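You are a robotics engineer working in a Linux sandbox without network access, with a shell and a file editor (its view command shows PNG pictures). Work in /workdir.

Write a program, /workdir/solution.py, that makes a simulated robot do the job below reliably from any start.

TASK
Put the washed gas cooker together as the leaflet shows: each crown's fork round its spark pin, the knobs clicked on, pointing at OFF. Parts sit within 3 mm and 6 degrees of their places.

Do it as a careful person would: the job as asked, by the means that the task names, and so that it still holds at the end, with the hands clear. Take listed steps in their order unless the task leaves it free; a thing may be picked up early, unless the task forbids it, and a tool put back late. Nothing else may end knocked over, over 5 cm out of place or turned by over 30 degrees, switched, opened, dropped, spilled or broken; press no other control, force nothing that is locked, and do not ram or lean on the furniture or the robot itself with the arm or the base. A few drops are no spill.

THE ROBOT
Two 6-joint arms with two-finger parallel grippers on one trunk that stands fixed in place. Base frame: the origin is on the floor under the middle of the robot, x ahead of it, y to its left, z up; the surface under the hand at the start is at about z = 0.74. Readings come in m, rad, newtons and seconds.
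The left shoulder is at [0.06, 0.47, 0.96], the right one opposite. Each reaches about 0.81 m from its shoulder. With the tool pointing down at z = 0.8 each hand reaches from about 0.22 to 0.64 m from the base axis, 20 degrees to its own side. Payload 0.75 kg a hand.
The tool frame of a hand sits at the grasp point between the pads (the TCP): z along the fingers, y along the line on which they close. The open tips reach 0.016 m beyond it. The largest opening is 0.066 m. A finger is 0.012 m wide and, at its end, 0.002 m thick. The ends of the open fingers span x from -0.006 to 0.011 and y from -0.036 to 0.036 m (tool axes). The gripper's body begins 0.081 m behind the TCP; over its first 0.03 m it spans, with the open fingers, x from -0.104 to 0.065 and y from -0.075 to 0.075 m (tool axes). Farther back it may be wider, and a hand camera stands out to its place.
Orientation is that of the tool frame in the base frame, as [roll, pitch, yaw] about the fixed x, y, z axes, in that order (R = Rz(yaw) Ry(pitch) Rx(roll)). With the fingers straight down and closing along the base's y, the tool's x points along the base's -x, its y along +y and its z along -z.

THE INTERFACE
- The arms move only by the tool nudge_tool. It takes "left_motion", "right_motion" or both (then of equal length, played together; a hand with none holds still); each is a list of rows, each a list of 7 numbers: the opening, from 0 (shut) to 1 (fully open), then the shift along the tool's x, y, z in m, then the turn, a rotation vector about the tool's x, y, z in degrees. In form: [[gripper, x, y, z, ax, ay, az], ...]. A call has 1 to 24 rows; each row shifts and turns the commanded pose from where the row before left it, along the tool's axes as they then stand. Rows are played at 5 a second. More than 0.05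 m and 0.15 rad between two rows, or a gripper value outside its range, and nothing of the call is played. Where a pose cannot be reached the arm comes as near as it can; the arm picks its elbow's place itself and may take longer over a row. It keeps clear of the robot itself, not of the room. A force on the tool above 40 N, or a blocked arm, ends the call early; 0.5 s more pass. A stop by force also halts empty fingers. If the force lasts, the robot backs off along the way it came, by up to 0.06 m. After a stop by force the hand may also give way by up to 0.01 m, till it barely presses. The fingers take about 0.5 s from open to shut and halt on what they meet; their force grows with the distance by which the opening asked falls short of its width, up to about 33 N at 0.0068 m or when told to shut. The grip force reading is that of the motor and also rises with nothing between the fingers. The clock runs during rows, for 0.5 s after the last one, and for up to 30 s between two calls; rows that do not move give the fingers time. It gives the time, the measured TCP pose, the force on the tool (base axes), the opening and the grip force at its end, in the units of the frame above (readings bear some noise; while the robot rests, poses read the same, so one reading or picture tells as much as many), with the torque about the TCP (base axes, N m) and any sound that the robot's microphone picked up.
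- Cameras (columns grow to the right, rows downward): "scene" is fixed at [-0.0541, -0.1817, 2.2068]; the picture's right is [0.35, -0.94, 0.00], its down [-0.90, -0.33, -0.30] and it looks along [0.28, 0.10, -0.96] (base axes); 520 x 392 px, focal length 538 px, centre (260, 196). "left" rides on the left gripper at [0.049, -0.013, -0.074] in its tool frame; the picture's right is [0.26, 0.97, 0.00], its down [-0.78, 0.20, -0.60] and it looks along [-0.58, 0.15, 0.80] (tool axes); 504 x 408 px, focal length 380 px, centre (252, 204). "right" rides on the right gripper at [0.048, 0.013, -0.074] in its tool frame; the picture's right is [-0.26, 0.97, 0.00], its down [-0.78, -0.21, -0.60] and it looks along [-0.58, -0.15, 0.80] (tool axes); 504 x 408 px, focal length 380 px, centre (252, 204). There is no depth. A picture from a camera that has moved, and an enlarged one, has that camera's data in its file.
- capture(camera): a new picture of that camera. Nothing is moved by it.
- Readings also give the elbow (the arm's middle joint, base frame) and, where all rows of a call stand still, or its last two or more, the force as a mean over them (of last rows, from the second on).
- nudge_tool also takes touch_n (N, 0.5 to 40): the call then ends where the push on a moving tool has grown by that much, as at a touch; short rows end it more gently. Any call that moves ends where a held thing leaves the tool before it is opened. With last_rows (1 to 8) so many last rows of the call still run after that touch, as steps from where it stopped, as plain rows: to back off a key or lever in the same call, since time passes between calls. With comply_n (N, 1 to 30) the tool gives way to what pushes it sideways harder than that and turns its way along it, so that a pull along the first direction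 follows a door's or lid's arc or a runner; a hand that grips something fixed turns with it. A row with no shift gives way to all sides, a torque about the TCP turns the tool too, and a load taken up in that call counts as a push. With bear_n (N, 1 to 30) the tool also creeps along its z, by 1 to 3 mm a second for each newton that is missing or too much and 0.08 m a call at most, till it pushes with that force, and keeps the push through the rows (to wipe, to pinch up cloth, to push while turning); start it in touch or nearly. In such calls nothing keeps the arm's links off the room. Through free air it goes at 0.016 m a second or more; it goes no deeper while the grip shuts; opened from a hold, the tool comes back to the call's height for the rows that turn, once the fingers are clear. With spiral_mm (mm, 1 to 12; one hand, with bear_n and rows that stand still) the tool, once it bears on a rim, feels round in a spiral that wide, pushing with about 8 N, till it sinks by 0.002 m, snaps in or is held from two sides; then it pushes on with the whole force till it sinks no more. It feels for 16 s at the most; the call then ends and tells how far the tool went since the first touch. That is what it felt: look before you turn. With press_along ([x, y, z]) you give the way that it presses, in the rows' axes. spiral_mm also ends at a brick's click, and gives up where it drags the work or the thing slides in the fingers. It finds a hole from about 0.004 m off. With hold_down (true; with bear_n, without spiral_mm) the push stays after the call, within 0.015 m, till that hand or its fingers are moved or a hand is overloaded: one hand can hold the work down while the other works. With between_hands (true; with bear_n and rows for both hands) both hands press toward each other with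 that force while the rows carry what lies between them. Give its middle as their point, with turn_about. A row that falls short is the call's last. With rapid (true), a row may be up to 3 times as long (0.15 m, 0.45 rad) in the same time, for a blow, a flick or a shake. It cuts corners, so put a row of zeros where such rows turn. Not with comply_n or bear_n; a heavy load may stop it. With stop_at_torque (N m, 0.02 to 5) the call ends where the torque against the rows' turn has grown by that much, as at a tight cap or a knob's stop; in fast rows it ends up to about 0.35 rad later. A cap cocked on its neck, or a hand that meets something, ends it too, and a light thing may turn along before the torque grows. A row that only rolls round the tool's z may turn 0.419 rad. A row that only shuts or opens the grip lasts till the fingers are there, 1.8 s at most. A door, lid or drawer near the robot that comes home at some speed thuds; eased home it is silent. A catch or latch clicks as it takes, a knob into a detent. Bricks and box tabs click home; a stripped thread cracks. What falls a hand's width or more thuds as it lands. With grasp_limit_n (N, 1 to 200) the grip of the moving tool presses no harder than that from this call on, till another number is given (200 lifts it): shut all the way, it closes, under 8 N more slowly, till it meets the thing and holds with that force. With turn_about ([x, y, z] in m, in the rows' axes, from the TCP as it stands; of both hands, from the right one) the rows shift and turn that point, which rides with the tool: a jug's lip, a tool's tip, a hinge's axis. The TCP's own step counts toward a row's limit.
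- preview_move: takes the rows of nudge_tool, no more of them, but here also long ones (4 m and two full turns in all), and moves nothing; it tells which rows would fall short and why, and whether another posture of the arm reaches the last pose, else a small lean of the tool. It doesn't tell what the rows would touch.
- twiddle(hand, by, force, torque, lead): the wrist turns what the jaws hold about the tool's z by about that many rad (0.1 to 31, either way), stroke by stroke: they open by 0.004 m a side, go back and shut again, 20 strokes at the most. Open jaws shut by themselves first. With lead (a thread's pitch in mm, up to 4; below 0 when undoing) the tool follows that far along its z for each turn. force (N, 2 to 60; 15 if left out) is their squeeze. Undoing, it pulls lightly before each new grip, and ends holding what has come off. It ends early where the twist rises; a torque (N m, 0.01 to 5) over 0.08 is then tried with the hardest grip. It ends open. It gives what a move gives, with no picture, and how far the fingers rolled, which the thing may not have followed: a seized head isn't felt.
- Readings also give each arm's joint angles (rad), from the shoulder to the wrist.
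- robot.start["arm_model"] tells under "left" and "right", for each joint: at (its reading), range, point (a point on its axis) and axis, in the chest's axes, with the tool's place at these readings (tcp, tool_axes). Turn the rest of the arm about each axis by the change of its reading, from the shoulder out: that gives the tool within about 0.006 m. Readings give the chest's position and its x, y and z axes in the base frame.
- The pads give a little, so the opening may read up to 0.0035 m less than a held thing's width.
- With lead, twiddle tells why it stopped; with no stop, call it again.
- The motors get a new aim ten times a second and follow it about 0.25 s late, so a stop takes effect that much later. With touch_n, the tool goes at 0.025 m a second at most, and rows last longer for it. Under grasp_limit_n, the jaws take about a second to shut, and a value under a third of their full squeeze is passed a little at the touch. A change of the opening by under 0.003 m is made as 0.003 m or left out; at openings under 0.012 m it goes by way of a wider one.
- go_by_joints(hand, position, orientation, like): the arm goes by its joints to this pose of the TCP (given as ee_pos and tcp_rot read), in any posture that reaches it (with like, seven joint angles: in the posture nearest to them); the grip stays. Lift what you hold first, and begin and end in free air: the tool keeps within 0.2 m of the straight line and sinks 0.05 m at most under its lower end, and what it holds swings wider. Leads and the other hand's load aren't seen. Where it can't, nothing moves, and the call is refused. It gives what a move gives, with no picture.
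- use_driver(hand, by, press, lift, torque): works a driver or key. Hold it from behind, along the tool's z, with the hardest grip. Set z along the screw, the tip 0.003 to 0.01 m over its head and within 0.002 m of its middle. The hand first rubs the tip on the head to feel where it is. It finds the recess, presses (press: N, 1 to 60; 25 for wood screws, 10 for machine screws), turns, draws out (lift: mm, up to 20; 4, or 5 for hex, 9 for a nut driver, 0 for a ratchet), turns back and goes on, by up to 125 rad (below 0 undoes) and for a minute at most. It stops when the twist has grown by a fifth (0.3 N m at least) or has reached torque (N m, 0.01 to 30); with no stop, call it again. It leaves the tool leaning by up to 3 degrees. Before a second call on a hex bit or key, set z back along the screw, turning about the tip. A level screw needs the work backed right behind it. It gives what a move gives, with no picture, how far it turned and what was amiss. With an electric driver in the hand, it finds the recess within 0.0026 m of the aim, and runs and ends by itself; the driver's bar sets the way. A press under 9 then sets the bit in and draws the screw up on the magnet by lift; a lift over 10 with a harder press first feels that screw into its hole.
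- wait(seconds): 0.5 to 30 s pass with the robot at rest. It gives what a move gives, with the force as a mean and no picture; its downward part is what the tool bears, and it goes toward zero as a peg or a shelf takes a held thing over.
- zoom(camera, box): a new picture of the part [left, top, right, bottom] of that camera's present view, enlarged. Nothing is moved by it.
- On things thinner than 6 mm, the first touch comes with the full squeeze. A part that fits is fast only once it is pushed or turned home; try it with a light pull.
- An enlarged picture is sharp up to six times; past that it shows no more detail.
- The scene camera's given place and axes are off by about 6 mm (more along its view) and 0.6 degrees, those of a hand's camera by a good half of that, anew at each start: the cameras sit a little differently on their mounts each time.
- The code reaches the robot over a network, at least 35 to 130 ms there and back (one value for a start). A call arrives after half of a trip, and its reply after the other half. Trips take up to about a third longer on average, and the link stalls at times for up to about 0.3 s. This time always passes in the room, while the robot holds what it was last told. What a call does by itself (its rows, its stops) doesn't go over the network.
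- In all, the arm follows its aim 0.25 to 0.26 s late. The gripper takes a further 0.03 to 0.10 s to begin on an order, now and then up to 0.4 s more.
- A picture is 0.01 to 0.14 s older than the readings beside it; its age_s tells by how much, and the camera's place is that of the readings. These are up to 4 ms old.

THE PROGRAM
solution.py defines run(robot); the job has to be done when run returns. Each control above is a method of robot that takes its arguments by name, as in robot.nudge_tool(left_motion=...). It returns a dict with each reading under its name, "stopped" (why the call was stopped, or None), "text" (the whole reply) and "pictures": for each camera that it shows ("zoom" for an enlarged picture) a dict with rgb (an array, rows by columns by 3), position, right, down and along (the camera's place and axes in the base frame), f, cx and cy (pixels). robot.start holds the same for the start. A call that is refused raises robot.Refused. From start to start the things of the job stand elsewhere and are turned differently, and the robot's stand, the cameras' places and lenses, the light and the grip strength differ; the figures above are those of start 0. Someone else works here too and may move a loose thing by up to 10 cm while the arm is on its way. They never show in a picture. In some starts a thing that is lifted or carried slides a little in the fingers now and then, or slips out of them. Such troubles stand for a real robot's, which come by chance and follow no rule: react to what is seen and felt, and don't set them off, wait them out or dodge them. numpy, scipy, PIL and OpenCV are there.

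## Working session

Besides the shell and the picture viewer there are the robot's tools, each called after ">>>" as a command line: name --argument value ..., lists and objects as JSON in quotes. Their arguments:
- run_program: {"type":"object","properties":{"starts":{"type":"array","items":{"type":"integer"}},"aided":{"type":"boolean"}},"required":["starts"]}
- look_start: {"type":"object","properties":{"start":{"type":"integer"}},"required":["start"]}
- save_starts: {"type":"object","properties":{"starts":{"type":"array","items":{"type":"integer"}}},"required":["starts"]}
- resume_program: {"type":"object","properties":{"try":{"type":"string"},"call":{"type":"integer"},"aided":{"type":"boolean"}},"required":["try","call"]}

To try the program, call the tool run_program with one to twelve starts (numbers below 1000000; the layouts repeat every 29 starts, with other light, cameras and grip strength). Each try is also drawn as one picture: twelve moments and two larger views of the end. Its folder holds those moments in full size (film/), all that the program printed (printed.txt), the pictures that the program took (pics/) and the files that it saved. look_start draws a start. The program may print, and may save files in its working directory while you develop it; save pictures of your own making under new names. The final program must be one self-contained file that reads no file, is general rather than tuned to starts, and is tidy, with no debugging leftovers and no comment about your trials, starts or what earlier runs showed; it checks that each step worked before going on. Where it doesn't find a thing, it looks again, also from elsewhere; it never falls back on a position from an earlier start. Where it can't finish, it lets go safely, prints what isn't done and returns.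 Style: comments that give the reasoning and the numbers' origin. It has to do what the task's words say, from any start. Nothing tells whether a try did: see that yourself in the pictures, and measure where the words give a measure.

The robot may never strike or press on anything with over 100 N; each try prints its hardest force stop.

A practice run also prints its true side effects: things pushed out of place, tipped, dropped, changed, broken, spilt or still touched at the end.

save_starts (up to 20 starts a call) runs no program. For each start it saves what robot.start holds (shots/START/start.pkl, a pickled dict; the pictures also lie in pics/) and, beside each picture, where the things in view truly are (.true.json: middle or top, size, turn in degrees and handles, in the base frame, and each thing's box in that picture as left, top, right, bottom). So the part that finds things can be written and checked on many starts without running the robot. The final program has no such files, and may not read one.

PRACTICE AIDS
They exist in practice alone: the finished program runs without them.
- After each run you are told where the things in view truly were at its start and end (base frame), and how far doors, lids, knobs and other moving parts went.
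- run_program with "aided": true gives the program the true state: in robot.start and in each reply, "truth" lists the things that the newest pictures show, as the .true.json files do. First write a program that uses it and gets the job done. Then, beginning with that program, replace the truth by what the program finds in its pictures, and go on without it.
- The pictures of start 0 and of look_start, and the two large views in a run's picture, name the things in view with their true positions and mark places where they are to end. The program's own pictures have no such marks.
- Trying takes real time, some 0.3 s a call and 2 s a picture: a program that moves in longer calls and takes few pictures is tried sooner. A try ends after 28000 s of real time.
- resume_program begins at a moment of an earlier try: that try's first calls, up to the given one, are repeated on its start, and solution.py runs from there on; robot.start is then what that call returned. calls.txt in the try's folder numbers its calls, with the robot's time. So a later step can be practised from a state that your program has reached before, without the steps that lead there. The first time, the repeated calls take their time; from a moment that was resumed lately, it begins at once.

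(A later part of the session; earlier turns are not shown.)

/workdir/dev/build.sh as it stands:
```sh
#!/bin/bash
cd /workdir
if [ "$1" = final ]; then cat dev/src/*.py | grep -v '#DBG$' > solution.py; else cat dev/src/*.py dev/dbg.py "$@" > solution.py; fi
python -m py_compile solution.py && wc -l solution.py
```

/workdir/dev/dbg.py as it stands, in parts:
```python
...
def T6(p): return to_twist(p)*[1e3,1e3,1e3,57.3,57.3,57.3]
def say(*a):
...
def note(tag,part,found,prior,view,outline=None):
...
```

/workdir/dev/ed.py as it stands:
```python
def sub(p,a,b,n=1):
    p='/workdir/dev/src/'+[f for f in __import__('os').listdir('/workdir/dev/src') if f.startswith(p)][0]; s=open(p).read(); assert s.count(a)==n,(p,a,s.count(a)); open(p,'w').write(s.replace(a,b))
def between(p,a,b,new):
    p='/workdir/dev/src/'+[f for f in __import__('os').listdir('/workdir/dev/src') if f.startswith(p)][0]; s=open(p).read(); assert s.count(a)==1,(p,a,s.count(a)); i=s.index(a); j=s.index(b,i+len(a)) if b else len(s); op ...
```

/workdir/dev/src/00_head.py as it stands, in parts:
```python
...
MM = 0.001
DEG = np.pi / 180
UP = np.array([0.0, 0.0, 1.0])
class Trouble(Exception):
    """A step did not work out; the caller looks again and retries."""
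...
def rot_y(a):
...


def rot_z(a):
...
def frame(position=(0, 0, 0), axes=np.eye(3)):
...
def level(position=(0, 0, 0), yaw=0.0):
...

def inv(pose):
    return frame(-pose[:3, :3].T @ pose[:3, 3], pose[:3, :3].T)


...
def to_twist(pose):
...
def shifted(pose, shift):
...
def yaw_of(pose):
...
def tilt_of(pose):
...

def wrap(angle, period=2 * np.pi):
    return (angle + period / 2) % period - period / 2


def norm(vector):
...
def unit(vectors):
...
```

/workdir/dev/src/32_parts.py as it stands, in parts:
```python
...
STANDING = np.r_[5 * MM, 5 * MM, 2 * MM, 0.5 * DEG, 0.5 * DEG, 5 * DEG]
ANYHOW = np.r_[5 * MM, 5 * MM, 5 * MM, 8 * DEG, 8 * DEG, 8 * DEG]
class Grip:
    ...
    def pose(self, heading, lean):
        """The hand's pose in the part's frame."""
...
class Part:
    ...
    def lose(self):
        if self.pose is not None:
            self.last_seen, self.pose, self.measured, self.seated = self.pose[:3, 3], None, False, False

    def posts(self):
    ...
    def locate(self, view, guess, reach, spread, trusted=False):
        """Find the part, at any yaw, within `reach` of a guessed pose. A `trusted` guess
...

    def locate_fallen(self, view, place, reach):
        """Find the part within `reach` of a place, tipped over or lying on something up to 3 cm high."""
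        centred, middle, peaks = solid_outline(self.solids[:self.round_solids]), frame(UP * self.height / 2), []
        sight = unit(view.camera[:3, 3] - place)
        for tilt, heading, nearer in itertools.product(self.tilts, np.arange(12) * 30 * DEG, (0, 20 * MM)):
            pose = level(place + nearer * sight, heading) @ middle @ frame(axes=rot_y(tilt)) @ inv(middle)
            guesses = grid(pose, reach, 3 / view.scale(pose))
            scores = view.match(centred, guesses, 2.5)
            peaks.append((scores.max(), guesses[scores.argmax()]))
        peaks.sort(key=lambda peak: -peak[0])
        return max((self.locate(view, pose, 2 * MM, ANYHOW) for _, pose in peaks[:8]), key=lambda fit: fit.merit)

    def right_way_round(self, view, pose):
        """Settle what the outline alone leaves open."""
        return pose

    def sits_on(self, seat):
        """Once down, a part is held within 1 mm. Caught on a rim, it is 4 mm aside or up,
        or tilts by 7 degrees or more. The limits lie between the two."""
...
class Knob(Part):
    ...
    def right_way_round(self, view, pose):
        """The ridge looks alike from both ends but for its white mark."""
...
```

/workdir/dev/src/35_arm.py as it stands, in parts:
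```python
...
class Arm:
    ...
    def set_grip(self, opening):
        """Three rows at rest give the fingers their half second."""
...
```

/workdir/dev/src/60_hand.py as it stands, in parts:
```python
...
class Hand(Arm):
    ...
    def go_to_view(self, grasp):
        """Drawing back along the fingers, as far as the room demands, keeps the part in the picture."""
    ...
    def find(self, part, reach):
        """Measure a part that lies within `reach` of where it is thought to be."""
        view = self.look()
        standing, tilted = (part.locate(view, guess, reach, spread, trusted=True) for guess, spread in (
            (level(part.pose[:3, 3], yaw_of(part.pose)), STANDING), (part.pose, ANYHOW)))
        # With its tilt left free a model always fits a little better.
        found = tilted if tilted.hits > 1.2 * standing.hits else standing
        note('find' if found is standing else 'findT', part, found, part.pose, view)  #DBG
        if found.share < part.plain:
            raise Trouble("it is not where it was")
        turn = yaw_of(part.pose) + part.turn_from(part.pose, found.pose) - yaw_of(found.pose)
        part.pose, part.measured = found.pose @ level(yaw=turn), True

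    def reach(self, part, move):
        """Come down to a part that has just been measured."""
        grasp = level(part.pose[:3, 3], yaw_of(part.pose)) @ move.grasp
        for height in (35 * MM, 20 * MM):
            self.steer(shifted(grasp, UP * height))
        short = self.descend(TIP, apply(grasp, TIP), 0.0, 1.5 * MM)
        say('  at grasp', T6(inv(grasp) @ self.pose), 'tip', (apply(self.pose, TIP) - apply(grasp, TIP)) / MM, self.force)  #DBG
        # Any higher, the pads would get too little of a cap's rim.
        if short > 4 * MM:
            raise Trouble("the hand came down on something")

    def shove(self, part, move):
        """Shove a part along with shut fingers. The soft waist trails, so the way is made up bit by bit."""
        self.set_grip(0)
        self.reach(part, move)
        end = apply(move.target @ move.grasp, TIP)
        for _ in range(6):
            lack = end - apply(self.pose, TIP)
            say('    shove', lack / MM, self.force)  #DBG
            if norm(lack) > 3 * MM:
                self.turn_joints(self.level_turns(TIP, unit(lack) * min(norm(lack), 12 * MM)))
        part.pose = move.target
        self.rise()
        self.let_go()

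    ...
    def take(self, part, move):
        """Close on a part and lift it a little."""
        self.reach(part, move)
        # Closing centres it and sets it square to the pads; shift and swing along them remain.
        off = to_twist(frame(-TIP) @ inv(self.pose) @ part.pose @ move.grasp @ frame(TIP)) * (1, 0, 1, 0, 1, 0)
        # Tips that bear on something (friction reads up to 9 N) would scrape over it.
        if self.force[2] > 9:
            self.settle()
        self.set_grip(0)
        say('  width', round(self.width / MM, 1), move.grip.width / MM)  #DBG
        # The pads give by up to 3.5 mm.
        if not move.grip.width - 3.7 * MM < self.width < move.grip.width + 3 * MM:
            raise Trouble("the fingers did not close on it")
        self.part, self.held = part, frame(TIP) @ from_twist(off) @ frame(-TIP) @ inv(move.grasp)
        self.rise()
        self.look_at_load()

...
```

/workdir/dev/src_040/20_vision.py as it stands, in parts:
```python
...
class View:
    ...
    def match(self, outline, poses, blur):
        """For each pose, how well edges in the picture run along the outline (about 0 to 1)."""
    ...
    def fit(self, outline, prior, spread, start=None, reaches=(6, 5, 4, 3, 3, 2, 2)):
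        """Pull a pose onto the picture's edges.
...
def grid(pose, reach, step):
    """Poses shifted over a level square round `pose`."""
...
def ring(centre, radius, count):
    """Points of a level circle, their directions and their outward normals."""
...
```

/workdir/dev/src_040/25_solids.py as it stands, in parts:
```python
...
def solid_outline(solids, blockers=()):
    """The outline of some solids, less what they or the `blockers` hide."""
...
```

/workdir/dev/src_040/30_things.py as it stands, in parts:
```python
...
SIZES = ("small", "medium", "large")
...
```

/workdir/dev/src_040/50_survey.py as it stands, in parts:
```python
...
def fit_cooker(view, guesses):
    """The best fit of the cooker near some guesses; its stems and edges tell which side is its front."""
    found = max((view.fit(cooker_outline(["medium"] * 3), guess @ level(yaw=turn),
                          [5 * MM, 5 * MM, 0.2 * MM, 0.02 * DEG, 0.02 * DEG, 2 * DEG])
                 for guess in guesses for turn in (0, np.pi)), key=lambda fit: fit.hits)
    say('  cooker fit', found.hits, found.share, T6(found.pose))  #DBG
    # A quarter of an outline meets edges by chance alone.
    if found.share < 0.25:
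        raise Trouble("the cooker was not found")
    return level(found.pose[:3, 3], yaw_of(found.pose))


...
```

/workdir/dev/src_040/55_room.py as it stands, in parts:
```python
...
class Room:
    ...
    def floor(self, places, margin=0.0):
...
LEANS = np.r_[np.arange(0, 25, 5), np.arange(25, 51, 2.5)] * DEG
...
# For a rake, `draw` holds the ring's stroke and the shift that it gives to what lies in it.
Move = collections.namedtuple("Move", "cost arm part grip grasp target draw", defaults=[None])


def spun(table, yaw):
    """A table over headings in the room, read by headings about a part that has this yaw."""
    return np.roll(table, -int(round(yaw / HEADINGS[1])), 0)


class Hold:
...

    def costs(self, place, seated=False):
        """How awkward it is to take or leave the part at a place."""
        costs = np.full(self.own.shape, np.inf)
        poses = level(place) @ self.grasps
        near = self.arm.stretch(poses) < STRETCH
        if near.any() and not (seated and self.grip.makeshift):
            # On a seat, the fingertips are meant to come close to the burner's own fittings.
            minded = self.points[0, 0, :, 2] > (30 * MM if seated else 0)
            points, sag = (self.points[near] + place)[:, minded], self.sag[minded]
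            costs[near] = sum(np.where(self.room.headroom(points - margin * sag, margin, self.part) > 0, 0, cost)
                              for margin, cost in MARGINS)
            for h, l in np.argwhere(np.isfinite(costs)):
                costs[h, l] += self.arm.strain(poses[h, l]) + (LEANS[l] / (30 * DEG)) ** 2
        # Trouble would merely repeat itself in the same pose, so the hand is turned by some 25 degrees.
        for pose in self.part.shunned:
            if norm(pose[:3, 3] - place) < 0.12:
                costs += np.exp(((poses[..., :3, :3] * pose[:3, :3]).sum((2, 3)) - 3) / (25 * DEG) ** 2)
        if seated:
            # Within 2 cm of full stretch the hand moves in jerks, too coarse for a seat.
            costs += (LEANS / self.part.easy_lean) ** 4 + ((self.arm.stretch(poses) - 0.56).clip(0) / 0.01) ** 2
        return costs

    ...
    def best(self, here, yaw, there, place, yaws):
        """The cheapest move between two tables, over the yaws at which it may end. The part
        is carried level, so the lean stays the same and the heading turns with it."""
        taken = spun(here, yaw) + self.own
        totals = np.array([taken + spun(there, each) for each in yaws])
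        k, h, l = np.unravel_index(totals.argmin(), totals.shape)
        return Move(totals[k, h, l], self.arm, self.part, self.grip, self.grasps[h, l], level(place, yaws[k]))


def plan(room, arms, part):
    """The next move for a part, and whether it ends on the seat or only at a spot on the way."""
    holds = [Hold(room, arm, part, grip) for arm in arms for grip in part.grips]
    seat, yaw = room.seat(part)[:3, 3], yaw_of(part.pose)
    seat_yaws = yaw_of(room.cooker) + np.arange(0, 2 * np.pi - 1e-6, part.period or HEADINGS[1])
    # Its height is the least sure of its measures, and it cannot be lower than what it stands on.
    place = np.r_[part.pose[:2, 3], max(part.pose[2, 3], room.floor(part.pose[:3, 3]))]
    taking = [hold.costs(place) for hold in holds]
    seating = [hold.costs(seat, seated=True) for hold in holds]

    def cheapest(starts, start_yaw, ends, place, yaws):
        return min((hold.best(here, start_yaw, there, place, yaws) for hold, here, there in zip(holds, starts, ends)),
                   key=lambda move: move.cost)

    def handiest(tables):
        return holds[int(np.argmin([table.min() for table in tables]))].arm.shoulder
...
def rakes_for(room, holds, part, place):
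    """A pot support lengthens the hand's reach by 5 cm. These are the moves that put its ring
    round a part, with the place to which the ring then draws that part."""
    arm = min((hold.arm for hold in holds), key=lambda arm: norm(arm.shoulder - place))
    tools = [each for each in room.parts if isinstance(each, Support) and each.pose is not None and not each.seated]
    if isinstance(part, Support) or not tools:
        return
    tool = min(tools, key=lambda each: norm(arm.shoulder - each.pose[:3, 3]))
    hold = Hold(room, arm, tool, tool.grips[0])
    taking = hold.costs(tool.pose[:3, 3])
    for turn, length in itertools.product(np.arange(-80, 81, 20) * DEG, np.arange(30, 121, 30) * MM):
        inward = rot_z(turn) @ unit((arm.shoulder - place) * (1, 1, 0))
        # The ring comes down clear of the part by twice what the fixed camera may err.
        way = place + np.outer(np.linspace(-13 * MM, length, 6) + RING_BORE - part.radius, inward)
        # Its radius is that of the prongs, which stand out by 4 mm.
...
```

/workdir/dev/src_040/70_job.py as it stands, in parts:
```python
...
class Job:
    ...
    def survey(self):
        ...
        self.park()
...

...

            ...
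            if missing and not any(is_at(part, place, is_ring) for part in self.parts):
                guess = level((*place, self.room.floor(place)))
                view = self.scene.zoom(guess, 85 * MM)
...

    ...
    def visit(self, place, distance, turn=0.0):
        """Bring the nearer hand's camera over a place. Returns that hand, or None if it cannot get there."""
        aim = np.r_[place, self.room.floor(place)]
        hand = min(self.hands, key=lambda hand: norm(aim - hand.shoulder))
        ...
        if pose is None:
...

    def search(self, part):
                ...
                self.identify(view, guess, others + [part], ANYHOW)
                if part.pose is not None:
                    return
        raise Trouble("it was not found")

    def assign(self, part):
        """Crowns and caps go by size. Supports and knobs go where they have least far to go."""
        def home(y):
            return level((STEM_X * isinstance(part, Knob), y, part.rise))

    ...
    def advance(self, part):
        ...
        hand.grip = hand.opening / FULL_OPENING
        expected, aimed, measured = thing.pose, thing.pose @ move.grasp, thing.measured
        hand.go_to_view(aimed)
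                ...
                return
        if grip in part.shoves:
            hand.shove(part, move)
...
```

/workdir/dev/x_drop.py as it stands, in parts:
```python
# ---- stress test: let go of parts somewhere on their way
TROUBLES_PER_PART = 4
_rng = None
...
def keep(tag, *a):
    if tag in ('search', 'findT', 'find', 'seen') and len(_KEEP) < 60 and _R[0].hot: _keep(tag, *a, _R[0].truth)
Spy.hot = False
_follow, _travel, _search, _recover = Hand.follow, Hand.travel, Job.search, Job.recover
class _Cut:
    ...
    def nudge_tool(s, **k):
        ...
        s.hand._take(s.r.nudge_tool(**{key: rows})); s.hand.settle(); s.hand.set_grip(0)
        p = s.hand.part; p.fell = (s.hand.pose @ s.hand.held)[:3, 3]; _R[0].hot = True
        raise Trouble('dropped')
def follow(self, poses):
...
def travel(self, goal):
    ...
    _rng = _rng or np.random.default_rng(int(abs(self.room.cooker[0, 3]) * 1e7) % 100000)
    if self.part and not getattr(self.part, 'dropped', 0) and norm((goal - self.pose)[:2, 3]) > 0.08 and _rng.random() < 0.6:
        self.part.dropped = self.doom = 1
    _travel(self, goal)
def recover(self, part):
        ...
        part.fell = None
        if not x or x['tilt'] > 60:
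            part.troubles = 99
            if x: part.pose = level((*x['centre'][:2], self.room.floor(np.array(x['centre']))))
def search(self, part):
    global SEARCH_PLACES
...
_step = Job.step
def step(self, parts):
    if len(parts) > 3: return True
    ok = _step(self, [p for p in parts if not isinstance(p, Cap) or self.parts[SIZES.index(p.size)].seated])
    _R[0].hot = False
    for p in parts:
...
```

```bash
cd /workdir/dev; cat src/35_arm.py
```

```text
# ---------------------------------------------------------------- arms

# Link sizes and joint ranges as robot.start["arm_model"] gives them. The last
# three axes meet in the wrist, so the joints follow from a pose in closed form.
UPPER_ARM = np.array([0.06, 0.0, 0.30])
FOREARM, HAND = 0.30, 0.1998
JOINT_LOW = np.array([-3.05, -1.81, 0.25, -3.05, -1.83, -3.05])
JOINT_HIGH = np.array([3.05, 1.22, 3.10, 3.05, 2.19, 3.05])
# Planned poses leave room for corrections, and keep the wrist from lying straight, where it flips.
EASY_LOW = np.array([-2.9, -1.6, 0.2, -1.7, 0.22, -2.9])
EASY_HIGH = np.array([2.9, 1.205, 3.0, 1.7, 2.1, 2.9])
# Straight, the arm spans 0.606 m from shoulder to wrist.
STRETCH = 0.598
# Under the arm's weight the joints rest this far below their commands. Against its
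# friction, a rising shoulder stays behind by SHOULDER_LAG more.
SAG = np.array([0, 1.0, 0.4, 0, 0, 0]) * DEG
SHOULDER_LAG = 2.3 * DEG
# N m per radian, from the force readings against the joints' lag behind their commands.
STIFFNESS = np.array([43, 265, 227, 10, 37, 10])
# What is unknown about an arm, as standard deviations: the six joint offsets (the
# wrist's make up most of the stated 2 to 6 degrees), the wrist's give, and what
# is left over at the fingers and at the shoulder.
ARM_ERRORS = np.r_[np.array([0.7, 0.7, 0.7, 3, 3, 3, 0.5]) * DEG,
                   [1 * MM] * 3, [0.3 * DEG] * 3, [1.5 * MM] * 3]
# The front edge and the top of the deck that carries both arms.
DECK_FRONT, DECK_TOP = 0.18, 0.835
# Folded inward over the deck, where it hides none of the table.
PARKED = np.array([1.45, -0.45, 1.95, 0.0, 1.64, 0.0])


class Arm:
    """One arm. `reading` and `command` are in the terms of the motors' readings;
    `pose` is where the fingers really are, by the calibration in `errors`."""

    def __init__(self, robot, side):
        self.robot, self.side = robot, side
        self.sign = 1 if side == "right" else -1
        self.shoulder = (np.array(robot.start["chest position"])
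                         + robot.start["arm_model"][side]["point"][1])
        self.errors = np.zeros(len(ARM_ERRORS))
        self.grip, self.heard = 1.0, ""
        self._take(robot.start)
        self.command = self.reading
        # The camera's pose in the hand: as stated, and as it turns out to be.
        self.nominal_mount = inv(self.reading) @ View(robot.start["pictures"][side]).given
        self.mount = self.nominal_mount

    def _take(self, reply):
        self.reply = reply
        self.heard += str(reply.get("heard", ""))
        axes = Rotation.from_euler("xyz", reply[self.side + "_tcp_rot"]).as_matrix()
        self.reading = frame(reply[self.side + "_ee_pos"], axes)
        self.width = reply[self.side + "_width"]
        self.force = np.array(reply[self.side + "_contact_force"])

    def forward(self, q):
        axes = rot_z(self.sign * q[0]) @ rot_y(q[1])
        elbow = self.shoulder + axes @ UPPER_ARM
        axes = axes @ rot_y(q[2])
        wrist = elbow + FOREARM * axes[:, 2]
        axes = axes @ rot_z(self.sign * q[3]) @ rot_y(q[4]) @ rot_z(self.sign * q[5])
        return frame(wrist + HAND * axes[:, 2], axes)

    def joints(self, pose):
        """Joint angles for a pose; beyond its reach the arm is stretched toward it."""
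        w = pose[:3, 3] - HAND * pose[:3, 2] - self.shoulder
        upper, crank = norm(UPPER_ARM), np.arctan2(UPPER_ARM[0], UPPER_ARM[2])
        cos = np.clip((w @ w - upper ** 2 - FOREARM ** 2) / (2 * upper * FOREARM), -1, 1)
        bend, azimuth = np.arccos(cos), np.arctan2(w[1], w[0])
        raised = (np.arctan2(np.hypot(w[0], w[1]), w[2]) - crank
                  - np.arctan2(FOREARM * np.sin(bend), upper + FOREARM * cos))
        r = (rot_z(azimuth) @ rot_y(raised + bend + crank)).T @ pose[:3, :3]
        return np.array([self.sign * azimuth, raised, bend + crank,
                         self.sign * np.arctan2(r[1, 2], r[0, 2]),
                         np.arccos(np.clip(r[2, 2], -1, 1)),
                         self.sign * np.arctan2(r[2, 1], -r[2, 0])])

    def stretch(self, poses):
        """How far the wrist is from the shoulder."""
        return np.linalg.norm(poses[..., :3, 3] - HAND * poses[..., :3, 2] - self.shoulder, axis=-1)

    def strain(self, pose):
        """0 for a pose that is easy to hold, more near the arm's limits, infinite beyond them."""
        stretch, q = self.stretch(pose), self.joints(pose) - self.errors[:6]
        if stretch > STRETCH or np.any(q < EASY_LOW) or np.any(q > EASY_HIGH):
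            return np.inf
        # A long reach, a low shoulder, a nearly straight wrist, a rolled forearm and a wound-up hand.
        return (max(0, (stretch - 0.55) / 0.035) ** 2 + max(0, (q[1] - 1.1) / 0.06) ** 2
                + max(0, (0.5 - q[4]) / 0.2) ** 2 + (q[3] / 1.2) ** 2 + 0.2 * (q[5] / 2) ** 2)

    @staticmethod
    def _joint_errors(q, errors):
        """Fixed offsets, and a give of the wrist that grows as the hand leans out."""
        return errors[:6] + errors[6] * np.sin(q[1] + q[2] + q[4]) * np.eye(6)[4]

    def actual(self, reading, errors=None):
        errors = self.errors if errors is None else errors
        q = self.joints(reading)
        pose = self.forward(q + self._joint_errors(q, errors)) @ from_twist(errors[7:13])
        return shifted(pose, errors[13:])

    def as_read(self, pose):
        """The reading at which the fingers really are at `pose`."""
        q = self.joints(shifted(pose, -self.errors[13:]) @ inv(from_twist(self.errors[7:13])))
        return self.forward(np.clip(q - self._joint_errors(q, self.errors), JOINT_LOW, JOINT_HIGH))

    @property
    def pose(self):
        return self.actual(self.reading)

    def settle(self):
        """Command the hand to stay where it has got to. This takes the load off it,
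        and after a call that left the command unknown, makes it known again."""
        self.command = self.forward(np.clip(self.joints(self.reading) - SAG, JOINT_LOW, JOINT_HIGH))
        try:
            self._take(self.robot.go_by_joints(
                hand=self.side, position=self.command[:3, 3].tolist(), like=self.reply[self.side + "_joint angles"],
                orientation=Rotation.from_matrix(self.command[:3, :3]).as_euler("xyz").tolist()))
        except self.robot.Refused:
            say('   REFUSED settle', _tb.format_exc()[-200:])  #DBG
            self.command = self.reading

    def play(self, commands):
        """Play commanded poses, in rows just under the allowed 0.05 m and 0.15 rad.
        Returns why it stopped early, or None."""
        commands = collections.deque(commands)
        while commands:
            rows = []
            while commands and len(rows) < 24:
                step = to_twist(inv(self.command) @ commands[0])
                count = int(max(norm(step[:3]) / 0.045, norm(step[3:]) / 0.14)) + 1
                step = step / count
                self.command = self.command @ from_twist(step)
                rows.append([float(v) for v in (self.grip, *step[:3], *step[3:] / DEG)])
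                if count == 1:
                    commands.popleft()
            self._take(self.robot.nudge_tool(**{self.side + "_motion": rows}))
            keep('lag', self.side, self.joints(self.command), self.joints(self.reading), self.force, self.reply[self.side + '_moment'], bool(self.reply['stopped']))  #DBG
            stopped = self.reply["stopped"]
            if stopped or "out of reach" in self.reply["text"]:
                self.settle()
            if stopped:
                return stopped
        return None

    def move(self, commands):
        stopped = self.play(commands)
        if stopped:
            raise Trouble(f"the {self.side} arm stopped: {stopped}")

    def path(self, goal, step):
        """Poses that lead to a goal by turning all joints evenly."""
        a, b = self.joints(self.reading), self.joints(self.as_read(goal))
        coarse = [self.forward(a + (b - a) * share) for share in np.linspace(0, 1, 11)]
        moves = [to_twist(inv(p) @ q) for p, q in zip(coarse, coarse[1:])]
        count = int(10 * max(max(norm(m[:3]) / step, norm(m[3:]) / 0.13) for m in moves)) + 1
        return [self.actual(self.forward(a + (b - a) * k / count)) for k in range(count + 1)]

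    def follow(self, poses):
        """Take the fingers through some poses, leading the shoulder wherever it rises."""
        commands, last, lead = [], self.joints(self.reading)[1], 0.0
        before = self.joints(self.reading), self.joints(self.command)  #DBG
        for pose in poses:
            q = self.joints(self.as_read(pose))
            if abs(q[1] - last) > 0.1 * DEG:
                last, lead = q[1], SHOULDER_LAG * (q[1] < last)
            commands.append(self.forward(np.clip(q - SAG - lead * np.eye(6)[1], JOINT_LOW, JOINT_HIGH)))
        self.move(commands)
        keep('follow', self.side, before, np.array([self.joints(c) for c in commands]), self.joints(self.reading), (self.pose - poses[-1])[:3, 3])  #DBG

    def steer(self, goal, point=TIP):
        """Move the command by what the hand still lacks to its `goal`, turning about `point`.

        The command thus keeps its lead over the hand, which friction demands."""
        # An almost straight arm no longer follows, so the hand rather leans out by a few degrees.
        place = apply(goal, point)
        axis = unit(np.cross(place - self.shoulder, UP))
        lean = frame(place) @ from_twist(np.r_[0, 0, 0, axis * DEG]) @ frame(-place)
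        for _ in range(8):
            if self.stretch(goal) > STRETCH:
                goal = lean @ goal
                say('    lean out')  #DBG
        pose, aim = self.pose, self.actual(self.command)
        axes = goal[:3, :3] @ pose[:3, :3].T @ aim[:3, :3]
        place += apply(aim, point) - apply(pose, point)
        target = self.as_read(frame(place - axes @ point, axes))
        self.move(paced([self.command, target], 12 * MM)[1:])

    def slopes(self, point):
        """How `point` (in the hand) moves with each joint."""
        q, here = self.joints(self.reading), apply(self.pose, point)
        nudged = [apply(self.actual(self.forward(q + 1e-4 * axis)), point) for axis in np.eye(6)]
        return (np.array(nudged) - here).T / 1e-4

    def turn_joints(self, turns):
        self.move([self.forward(np.clip(self.joints(self.command) + turns, JOINT_LOW, JOINT_HIGH))])

    def push(self, point, force):
        """Press down with `force` more. A command that merely went down would also press outward."""
        self.turn_joints(-force * self.slopes(point)[2] / STIFFNESS)

    def level_turns(self, point, shift):
        """Turns of waist, elbow and wrist that shift `point`; the shoulder has too much friction to reverse."""
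        turns = np.zeros(6)
        turns[::2] = np.linalg.lstsq(self.slopes(point)[:, ::2], shift, 0.05)[0]
        return turns

    def stir(self, point, radius, down):
        """Take `point` once round a level circle and back to its middle, while the shoulder lets it `down`."""
        middle, fall, commands = self.joints(self.command), down / -self.slopes(point)[2, 1], []
        for k in range(1, 13):
            turns = self.level_turns(point, (k < 12) * radius * rot_z(k * 30 * DEG)[:, 0])
            turns[1] = fall * min(1, k / 6)
            commands.append(self.forward(np.clip(middle + turns, JOINT_LOW, JOINT_HIGH)))
        self.move(commands)

    def descend(self, point, goal, end, tolerance):
        """Let `point` (in the hand) down toward the place `goal`, until it is `end` over it
        or bears on something. Returns how high over the goal it has got.

        Reversing the shoulder takes 2 cm of command, so it only ever goes down. Waist
        and elbow follow closely; they aim so that the shoulder's arc passes through the goal."""
        free, last = 4.0, np.inf
        for step in range(30):
            here, slopes = apply(self.pose, point), self.slopes(point)
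            height = here[2] - goal[2]
            turns = np.linalg.solve(slopes[:, :3], goal - here + UP * min(height, 0))
            outward = slopes[:, 2] - slopes[:, 1] * slopes[2, 2] / slopes[2, 1]
            due = abs(turns) * (norm(slopes[:, 0]), 0, norm(outward)) > tolerance
            say(f'    de {(here - goal) / MM} f{self.force[2]:.0f} {"w" * int(due[0])}{"e" * int(due[2])}')  #DBG
            # The upward force read while it still sinks is friction; 5 N on top of that is a touch.
            if step and last - height > MM:
                free = max(free, min(self.force[2], 9.0))
            elif self.force[2] > free + 5:
                break
            # Friction alone keeps it within 6 mm of the commanded arc; farther off, it pushes on something.
            lag = slopes @ (self.joints(self.command) + SAG - self.joints(self.reading))
            if step and norm(lag - slopes[:, 1] * lag[2] / slopes[2, 1]) > 9 * MM:
                say('    WOUND', (self.joints(self.command) + SAG - self.joints(self.reading)) / DEG, self.force)  #DBG
                break
            # It waits 6 mm short of the goal until the aim is good.
            waiting = due.any() and step < 16 and height > 2 * MM
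            if height < end + 0.7 * MM and not waiting:
                break
            turns *= 0.9 * due
            down = np.clip(height - (max(end, 6 * MM) if waiting else end), 0, 4 * MM)
            turns[1] = max(0, (down + slopes[2, 2] * turns[2]) / -slopes[2, 1])
            self.turn_joints(np.r_[turns, 0, 0, 0])
            last = height
        return apply(self.pose, point)[2] - goal[2]

    def hull(self, opening):
        """Points over the hand's underside, closest together near the fingertips."""
        fingers = finger_points(np.vstack([FINGER_SKIN, FINGER_HEEL]), opening)
        return np.vstack([*fingers, HAND_BODY, apply(self.mount, CAMERA_BOX)])

    def picture(self):
        return View(self.robot.capture(camera=self.side)["pictures"][self.side])

    def look(self):
        return self.prepared(self.picture())

    def prepared(self, view):
        """A view from this hand, with its camera put right and the fingers masked out."""
        view.reading = view.given @ inv(self.nominal_mount)
        view.camera = self.mount
        for shape in (FINGER_BLADE, FINGER_ROOT):
            for points in finger_points(shape, self.width):
                view.hide(points)
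        view.camera = self.actual(view.reading) @ self.mount
        return view

        """Three rows at rest give the fingers their half second."""
        self.grip = float(np.clip(opening / FULL_OPENING, 0, 1))
        self.play([self.command] * 3)
```

```bash
cd /workdir/dev; grep -a -h "^DROP knob\|^DROP small crown" ../runs/043_*/log.txt; cp -r src src_043; python - <<'EOF'
from ed import *
between('32','    def locate_fallen(','    def right_way_round(self, view, pose):\n        """Settle','''    def locate_fallen(self, view, place, reach):
        """Find the part within `reach` of a place on the floor, tipped over or propped on something.
        Returns None unless it plainly fits, as one of so many poses will always fit fairly well."""
        centred, fits = solid_outline(self.solids[:self.round_solids]), []
        scale, sight = view.scale(frame(place)), unit(view.camera[:3, 3] - place)
        blur = max(2.0, round(0.7 * MM * scale))
        body = np.vstack([self.corners, ring((0, 0, 0), self.foot, 12)[0]]) - UP * self.height / 2
        for tilt, heading, nearer in itertools.product(self.tilts, np.arange(12) * 30 * DEG, (0, 15 * MM)):
            axes = rot_z(heading) @ rot_y(tilt)
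            middle = place - UP * (body @ axes[2]).min() + nearer * sight
            guesses = grid(frame(middle - axes @ UP * self.height / 2, axes), reach, 1.5 * blur / scale)
            fits.append(view.fit(centred, guesses[view.match(centred, guesses, blur).argmax()], ANYHOW))
        fits.sort(key=lambda fit: -fit.merit)
        found = max((self.locate(view, fit.pose, 2 * MM, ANYHOW) for fit in fits[:6]), key=lambda fit: fit.merit)
        note('fallen', self, found, level(place), view)  #DBG
        return found if found.share > 0.5 and found.merit > 15 else None

''')
sub('32','''        if self.pose is not None:
            self.last_seen, self.pose, self.measured, self.seated = self.pose[:3, 3], None, False, False
''','''        """Forget where it is. A mere sighting may have been a mistake, so it does not count as the last place."""
        if self.pose is not None and (self.measured or self.last_seen is None):
            self.last_seen = self.pose[:3, 3]
        self.pose, self.measured, self.seated = None, False, False

    def stance(self):
        """Its pose as a grasp has to reckon with it. The closing pads right a tilt of up to 12 degrees."""
        return self.pose if tilt_of(self.pose) > 12 * DEG else upright(self.pose)
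''')
sub('00','''def inv(pose):''','''def upright(pose):
    return level(pose[:3, 3], yaw_of(pose))


def inv(pose):''')
sub('50','return level(found.pose[:3, 3], yaw_of(found.pose))','return upright(found.pose)')
sub('55','''Move = collections.namedtuple("Move", "cost arm part grip grasp target draw", defaults=[None])
''','''Move = collections.namedtuple("Move", "cost arm part grip grasp target draw", defaults=[None])


def aim_of(move):
    """The hand's pose at the beginning of a move; shoves are made level."""
    return (move.part.stance() if move.grip.width else upright(move.part.pose)) @ move.grasp
''')
sub('55','''    def costs(self, place, seated=False):
        """How awkward it is to take or leave the part at a place."""
        costs = np.full(self.own.shape, np.inf)
        poses = level(place) @ self.grasps''','''    def costs(self, place, tilt=np.eye(3), seated=False):
        """How awkward it is to take or leave the part at a place."""
        costs = np.full(self.own.shape, np.inf)
        poses = frame(place, tilt) @ self.grasps''')
sub('55','(self.points[near] + place)[:, minded]','(self.points[near] @ tilt.T + place)[:, minded]')
sub('55','(LEANS[l] / (30 * DEG)) ** 2','(lean_of(poses[h, l]) / (30 * DEG)) ** 2')
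sub('00','''def wrap(angle''','''def lean_of(hand):
    return np.pi - tilt_of(hand)


def wrap(angle''')
sub('55','''The part
        is carried level, so the lean stays the same and the heading turns with it."""''','''The grasp
        stays the same, so its lean does too, and its heading turns with the part."""''')
sub('55','taking = [hold.costs(place) for hold in holds]','taking = [hold.costs(place, part.stance()[:3, :3] @ rot_z(-yaw)) for hold in holds]')
sub('55','''tools = [each for each in room.parts if isinstance(each, Support) and each.pose is not None and not each.seated]''','''tools = [each for each in room.parts if isinstance(each, Support) and each.pose is not None and not each.seated]''')
sub('60','(level(part.pose[:3, 3], yaw_of(part.pose)), STANDING)','(upright(part.pose), STANDING)')
sub('60','''        if found.share < part.plain:
            raise Trouble("it is not where it was")''','''        if part.troubles and found.share < 0.55:
            fallen = part.locate_fallen(view, self.room.ground(part.pose[:2, 3]), reach)
            found = fallen if fallen and fallen.hits > 1.2 * found.hits else found
        if found.share < part.plain:
            raise Trouble("it is not where it was")''')
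sub('55','''    @staticmethod
    def read(image''','''    def ground(self, place):
        return np.r_[place, self.floor(place)]

    @staticmethod
    def read(image''')
sub('60','''    def reach(self, part, move):
        """Come down to a part that has just been measured."""
        grasp = level(part.pose[:3, 3], yaw_of(part.pose)) @ move.grasp
''','''    def reach(self, grasp):
        """Come down to a part that has just been measured."""
''')
sub('60','''        self.set_grip(0)
        self.reach(part, move)''','''        self.set_grip(0)
        self.reach(aim_of(move))''')
sub('60','''lift it a little."""
        self.reach(part, move)''','''lift it a little."""
        self.reach(aim_of(move))''')
sub('70','guess = level((*place, self.room.floor(place)))','guess = level(self.room.ground(place))')
sub('70','aim = np.r_[place, self.room.floor(place)]','aim = self.room.ground(place)')
sub('70','''                if part.pose is not None:
                    return
        raise''','''                if part.pose is not None:
                    return
            # What slips from a slow, low hand comes to lie within 45 mm, but may tip over.
            fallen = part.locate_fallen(view, self.room.ground(last), 45 * MM) if place is last else None
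            if fallen:
                part.pose = fallen.pose
                return
        raise''')
between('70','        expected, aimed, measured = ','        if grip in part.shoves','''        aimed, measured = aim_of(move), thing.measured

        def strays(move, far, turn):
            change = to_twist(inv(aimed) @ aim_of(move))
            return norm(change[:3]) > far or norm(change[3:]) > turn

        hand.go_to_view(aimed)
        hand.find(thing, 20 * MM)
        # A plan made on a rough sighting is made anew; if it turns out much otherwise, so is the view.
        if not measured or strays(move, 10 * MM, 8 * DEG):
            move, final = plan(self.room, self.hands, part)
            say('  anew', move.arm.side, final, f'cost {move.cost:.1f} lean {np.arccos(-move.grasp[2, 2]) / DEG:.0f}', T6(inv(aimed) @ aim_of(move)))  #DBG
            if move.arm is not hand or move.grip is not grip or strays(move, 12 * MM, 16 * DEG):
                return
''')
EOF
grep -n "seated=True\|level(.*yaw_of" src/*.py | cut -c1-160; ./build.sh
```

```text
DROP small crown at [350. -90. 839.] -> ([0.351, -0.087, 0.81], 33)
DROP knob at [ 304. -147.  842.] -> ([0.297, -0.141, 0.811], 0)
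DROP knob at [ 311. -269.  850.] -> ([0.315, -0.272, 0.811], 0)
DROP small crown at [312. -56. 840.] -> ([0.306, -0.05, 0.808], 0)
DROP knob at [ 307. -205.  825.] -> ([0.307, -0.224, 0.811], 0)
DROP knob at [ 436. -165.  875.] -> ([0.455, -0.181, 0.811], 0)
DROP knob at [238. -73. 873.] -> None
DROP knob at [ 256. -170.  832.] -> None
DROP small crown at [305. -93. 835.] -> ([0.308, -0.084, 0.809], 33)
DROP knob at [ 289. -110.  850.] -> ([0.294, -0.117, 0.811], 0)
DROP knob at [ 332. -125.  875.] -> ([0.355, -0.129, 0.811], 0)
DROP knob at [369.  -4. 875.] -> ([0.371, -0.018, 0.813], 90)
DROP knob at [ 299. -116.  837.] -> ([0.295, -0.131, 0.811], 0)
DROP knob at [265. -99. 831.] -> ([0.271, -0.115, 0.811], 0)
DROP knob at [ 274. -251.  823.] -> ([0.272, -0.253, 0.755], 90)
src/00_head.py:57:    return level(pose[:3, 3], yaw_of(pose))
src/55_room.py:176:    seating = [hold.costs(seat, seated=True) for hold in holds]
src/60_hand.py:244:        home = part.home @ level(yaw=yaw_of(move.target) - yaw_of(self.cooker))
src/60_hand.py:322:        seat = seat @ level(yaw=yaw_of(part.pose) - yaw_of(seat) - part.turn_from(seat, part.pose))
2121 solution.py
```

```bash
cd /workdir/dev; python - <<'EOF'
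s=open('x_drop.py').read()
s=s.replace("TROUBLES_PER_PART = 4","TROUBLES_PER_PART = 5")
s=s.replace("tag in ('search', 'findT', 'find', 'seen') and len(_KEEP) < 60 and _R[0].hot","tag in ('search', 'findT', 'find', 'fallen', 'held') and len(_KEEP) < 60 and _R[0].hot")
s=s.replace("_R[0].hot = True\n","\n")
s=s.replace("""    if self.part and not getattr(self.part, 'dropped', 0) and norm((goal - self.pose)[:2, 3]) > 0.08 and _rng.random() < 0.6:
        self.part.dropped = self.doom = 1
""","""    if self.part and getattr(self.part, 'dropped', 0) < 3 and norm((goal - self.pose)[:2, 3]) > 0.03:
        self.part.dropped = getattr(self.part, 'dropped', 0) + 1; self.doom = 1
        if isinstance(self.part, Knob): _follow(self, [shifted(self.pose, UP * .02)]); goal = shifted(goal, UP * .02)
""")
s=s.replace("""        if not x or x['tilt'] > 60:
            part.troubles = 99
            if x: part.pose = level((*x['centre'][:2], self.room.floor(np.array(x['centre']))))
""","""        part.troubles, part.shunned = 1, []
        if not x or x['tilt'] > 20: part.dropped = 9; _R[0].hot = True
        if x and x['tilt'] > 150: part.troubles = 99
""")
s=s.replace("""    if len(parts) > 3: return True
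    ok = _step(self, [p for p in parts if not isinstance(p, Cap) or self.parts[SIZES.index(p.size)].seated])
""","""    if len(parts) > 3 or isinstance(parts[0], (Cap, Support)): return True
    parts = [p for p in parts if p.size in (None, 'small')]
    ok = _step(self, parts)
""")
open('x_tip.py','w').write(s)
EOF
./build.sh dev/x_tip.py
```

```text
2188 solution.py
```

>>> run_program --starts '[10,15,11,2,12,16]' --aided true

```text
start 10: the program ran to its end; ended at 915 s after 619 calls; force stops 0; side effects: none; picture: runs/044_start10/film.png
truly, at the start (base frame, m): table-top gas cooker middle [0.381, -0.032, 0.781], turned -88.0 degrees; large flame crown middle [0.591, -0.16, 0.75], turned -63.0 degrees; large flame cap middle [0.638, -0.055, 0.746], turned -178.0 degrees; round pot support middle [0.442, 0.32, 0.763], turned -97.0 degrees; small flame crown middle [0.588, 0.182, 0.75], turned 111.0 degrees; small flame cap middle [0.627, -0.256, 0.746], turned -159.0 degrees; round pot support middle [0.636, 0.296, 0.763], turned -101.0 degrees; medium flame crown middle [0.597, 0.062, 0.75], turned 139.0 degrees; medium flame cap middle [0.562, -0.035, 0.746], turned -81.0 degrees; round pot support middle [0.308, -0.42, 0.763], turned 45.0 degrees; gas knob middle [0.453, -0.361, 0.753], turned 28.0 degrees; gas knob middle [0.447, -0.438, 0.753], turned 7.0 degrees; gas knob middle [0.558, -0.342, 0.753], turned 131.0 degrees
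truly, at the end (base frame, m): table-top gas cooker middle [0.381, -0.032, 0.781], turned -88.0 degrees; large flame crown middle [0.591, -0.16, 0.75], turned -63.0 degrees; large flame cap middle [0.638, -0.055, 0.746], turned -178.0 degrees; round pot support middle [0.442, 0.32, 0.763], turned -97.0 degrees; small flame crown middle [0.375, 0.004, 0.814], turned -14.0 degrees; small flame cap middle [0.627, -0.256, 0.746], turned -159.0 degrees; round pot support middle [0.636, 0.296, 0.763], turned -101.0 degrees; medium flame crown middle [0.597, 0.062, 0.75], turned 139.0 degrees; medium flame cap middle [0.562, -0.035, 0.746], turned -81.0 degrees; round pot support middle [0.308, -0.42, 0.763], turned 45.0 degrees; gas knob middle [0.397, -0.331, 0.753], turned 160.0 degrees; gas knob middle [0.341, -0.312, 0.753], turned 64.0 degrees; gas knob middle [0.521, -0.309, 0.754], turned 93.0 degrees

start 15: the program ran to its end; ended at 1026 s after 660 calls; force stops 0; side effects: none; picture: runs/044_start15/film.png
truly, at the start (base frame, m): table-top gas cooker middle [0.371, -0.048, 0.781], turned -91.0 degrees; large flame crown middle [0.568, -0.189, 0.75], turned 101.0 degrees; large flame cap middle [0.584, -0.277, 0.746], turned -175.0 degrees; round pot support middle [0.372, 0.368, 0.763], turned 131.0 degrees; small flame crown middle [0.642, 0.178, 0.75], turned 145.0 degrees; small flame cap middle [0.562, -0.073, 0.746], turned 94.0 degrees; round pot support middle [0.579, 0.344, 0.763], turned 122.0 degrees; medium flame crown middle [0.648, 0.047, 0.75], turned 125.0 degrees; medium flame cap middle [0.55, 0.096, 0.746], turned 64.0 degrees; round pot support middle [0.322, -0.479, 0.763], turned 34.0 degrees; gas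 knob middle [0.323, -0.356, 0.753], turned -57.0 degrees; gas knob middle [0.451, -0.37, 0.753], turned -117.0 degrees; gas knob middle [0.597, -0.356, 0.753], turned 69.0 degrees
truly, at the end (base frame, m): table-top gas cooker middle [0.371, -0.048, 0.781], turned -91.0 degrees; large flame crown middle [0.568, -0.189, 0.75], turned 101.0 degrees; large flame cap middle [0.584, -0.277, 0.746], turned -175.0 degrees; round pot support middle [0.372, 0.368, 0.763], turned 131.0 degrees; small flame crown middle [0.388, -0.049, 0.815], turned -90.0 degrees; small flame cap middle [0.562, -0.073, 0.746], turned 94.0 degrees; round pot support middle [0.579, 0.344, 0.763], turned 122.0 degrees; medium flame crown middle [0.648, 0.047, 0.75], turned 125.0 degrees; medium flame cap middle [0.55, 0.096, 0.746], turned 64.0 degrees; round pot support middle [0.322, -0.479, 0.763], turned 34.0 degrees; gas knob middle [0.441, -0.33, 0.756], turned -99.0 degrees; gas knob middle [0.424, -0.39, 0.753], turned -55.0 degrees; gas knob middle [0.279, -0.047, 0.813], turned -91.0 degrees

start 11: the program ran to its end; ended at 893 s after 617 calls; force stops 0; side effects: none; picture: runs/044_start11/film.png
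truly, at the start (base frame, m): table-top gas cooker middle [0.378, -0.104, 0.781], turned -84.0 degrees; large flame crown middle [0.629, -0.249, 0.75], turned -97.0 degrees; large flame cap middle [0.623, -0.36, 0.746], turned -104.0 degrees; round pot support middle [0.32, 0.269, 0.763], turned -112.0 degrees; small flame crown middle [0.597, 0.099, 0.75], turned 115.0 degrees; small flame cap middle [0.567, -0.11, 0.746], turned 83.0 degrees; round pot support middle [0.583, 0.313, 0.763], turned -153.0 degrees; medium flame crown middle [0.623, 0.013, 0.75], turned 58.0 degrees; medium flame cap middle [0.64, -0.084, 0.746], turned 4.0 degrees; round pot support middle [0.349, -0.463, 0.763], turned 92.0 degrees; gas knob middle [0.484, -0.416, 0.753], turned -19.0 degrees; gas knob middle [0.549, -0.574, 0.753], turned -177.0 degrees; gas knob middle [0.543, -0.405, 0.753], turned -40.0 degrees
truly, at the end (base frame, m):

start 2: the program ran to its end; ended at 723 s after 422 calls; force stops 3, the hardest at 40 N; side effects: none; picture: runs/044_start2/film.png
truly, at the start (base frame, m): table-top gas cooker middle [0.356, 0.016, 0.781], turned -90.0 degrees; large flame crown middle [0.624, -0.119, 0.75], turned -124.0 degrees; large flame cap middle [0.578, -0.228, 0.746], turned -82.0 degrees; round pot support middle [0.342, 0.37, 0.763], turned -24.0 degrees; small flame crown middle [0.629, 0.24, 0.75], turned -15.0 degrees; small flame cap middle [0.529, -0.067, 0.746], turned 49.0 degrees; round pot support middle [0.616, 0.381, 0.763], turned -50.0 degrees; medium flame crown middle [0.556, 0.153, 0.75], turned -57.0 degrees; medium flame cap middle [0.532, 0.042, 0.746], turned -67.0 degrees; round pot support middle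 [0.328, -0.436, 0.763], turned -130.0 degrees; gas knob middle [0.385, -0.289, 0.753], turned 61.0 degrees; gas knob middle [0.525, -0.473, 0.753], turned -61.0 degrees; gas knob middle [0.589, -0.314, 0.753], turned 78.0 degrees
truly, at the end (base frame, m):

start 12: the program ran to its end; ended at 915 s after 615 calls; force stops 0; side effects: none; picture: runs/044_start12/film.png
truly, at the start (base frame, m): table-top gas cooker middle [0.313, -0.061, 0.781], turned -90.0 degrees; large flame crown middle [0.587, -0.143, 0.75], turned -20.0 degrees; large flame cap middle [0.531, -0.283, 0.746], turned 105.0 degrees; round pot support middle [0.289, 0.336, 0.763], turned 177.0 degrees; small flame crown middle [0.491, 0.112, 0.75], turned -125.0 degrees; small flame cap middle [0.499, -0.179, 0.746], turned 57.0 degrees; round pot support middle [0.536, 0.343, 0.763], turned 69.0 degrees; medium flame crown middle [0.493, -0.058, 0.75], turned -130.0 degrees; medium flame cap middle [0.591, 0.152, 0.746], turned -83.0 degrees; round pot support middle [0.257, -0.423, 0.763], turned -92.0 degrees; gas knob middle [0.501, -0.41, 0.753], turned 73.0 degrees; gas knob middle [0.418, -0.455, 0.753], turned 133.0 degrees; gas knob middle [0.457, -0.349, 0.753], turned -78.0 degrees; leaflet middle [0.757, 0.003, 0.873], turned -90.0 degrees
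truly, at the end (base frame, m):

start 16: the program ran to its end; ended at 991 s after 682 calls; force stops 0; side effects: none; picture: runs/044_start16/film.png
truly, at the start (base frame, m): table-top gas cooker middle [0.383, 0.06, 0.781], turned -90.0 degrees; large flame crown middle [0.555, -0.124, 0.75], turned 166.0 degrees; large flame cap middle [0.629, 0.065, 0.746], turned 90.0 degrees; round pot support middle [0.352, 0.446, 0.763], turned -5.0 degrees; small flame crown middle [0.558, 0.276, 0.75], turned -145.0 degrees; small flame cap middle [0.555, 0.02, 0.746], turned 109.0 degrees; round pot support middle [0.534, 0.418, 0.763], turned -59.0 degrees; medium flame crown middle [0.636, 0.149, 0.75], turned -174.0 degrees; medium flame cap middle [0.548, 0.111, 0.746], turned -103.0 degrees; round pot support middle [0.31, -0.32, 0.763], turned -101.0 degrees; gas knob middle [0.475, -0.257, 0.753], turned 125.0 degrees; gas knob middle [0.445, -0.442, 0.753], turned -137.0 degrees; gas knob middle [0.641, -0.177, 0.753], turned -9.0 degrees
truly, at the end (base frame, m): table-top gas cooker middle [0.383, 0.06, 0.781], turned -90.0 degrees; large flame crown middle [0.555, -0.124, 0.75], turned 166.0 degrees; large flame cap middle [0.629, 0.065, 0.746], turned 90.0 degrees; round pot support middle [0.352, 0.446, 0.763], turned -5.0 degrees; small flame crown middle [0.4, 0.059, 0.815], turned -90.0 degrees; small flame cap middle [0.555, 0.02, 0.746], turned 109.0 degrees; round pot support middle [0.534, 0.418, 0.763], turned -59.0 degrees; medium flame crown middle [0.636, 0.149, 0.75], turned -174.0 degrees; medium flame cap middle [0.548, 0.111, 0.746], turned -103.0 degrees; round pot support middle [0.31, -0.32, 0.763], turned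 -101.0 degrees; gas knob middle [0.575, -0.241, 0.753], turned 105.0 degrees; gas knob middle [0.291, -0.105, 0.813], turned -90.0 degrees; gas knob middle [0.291, 0.225, 0.813], turned -91.0 degrees
```

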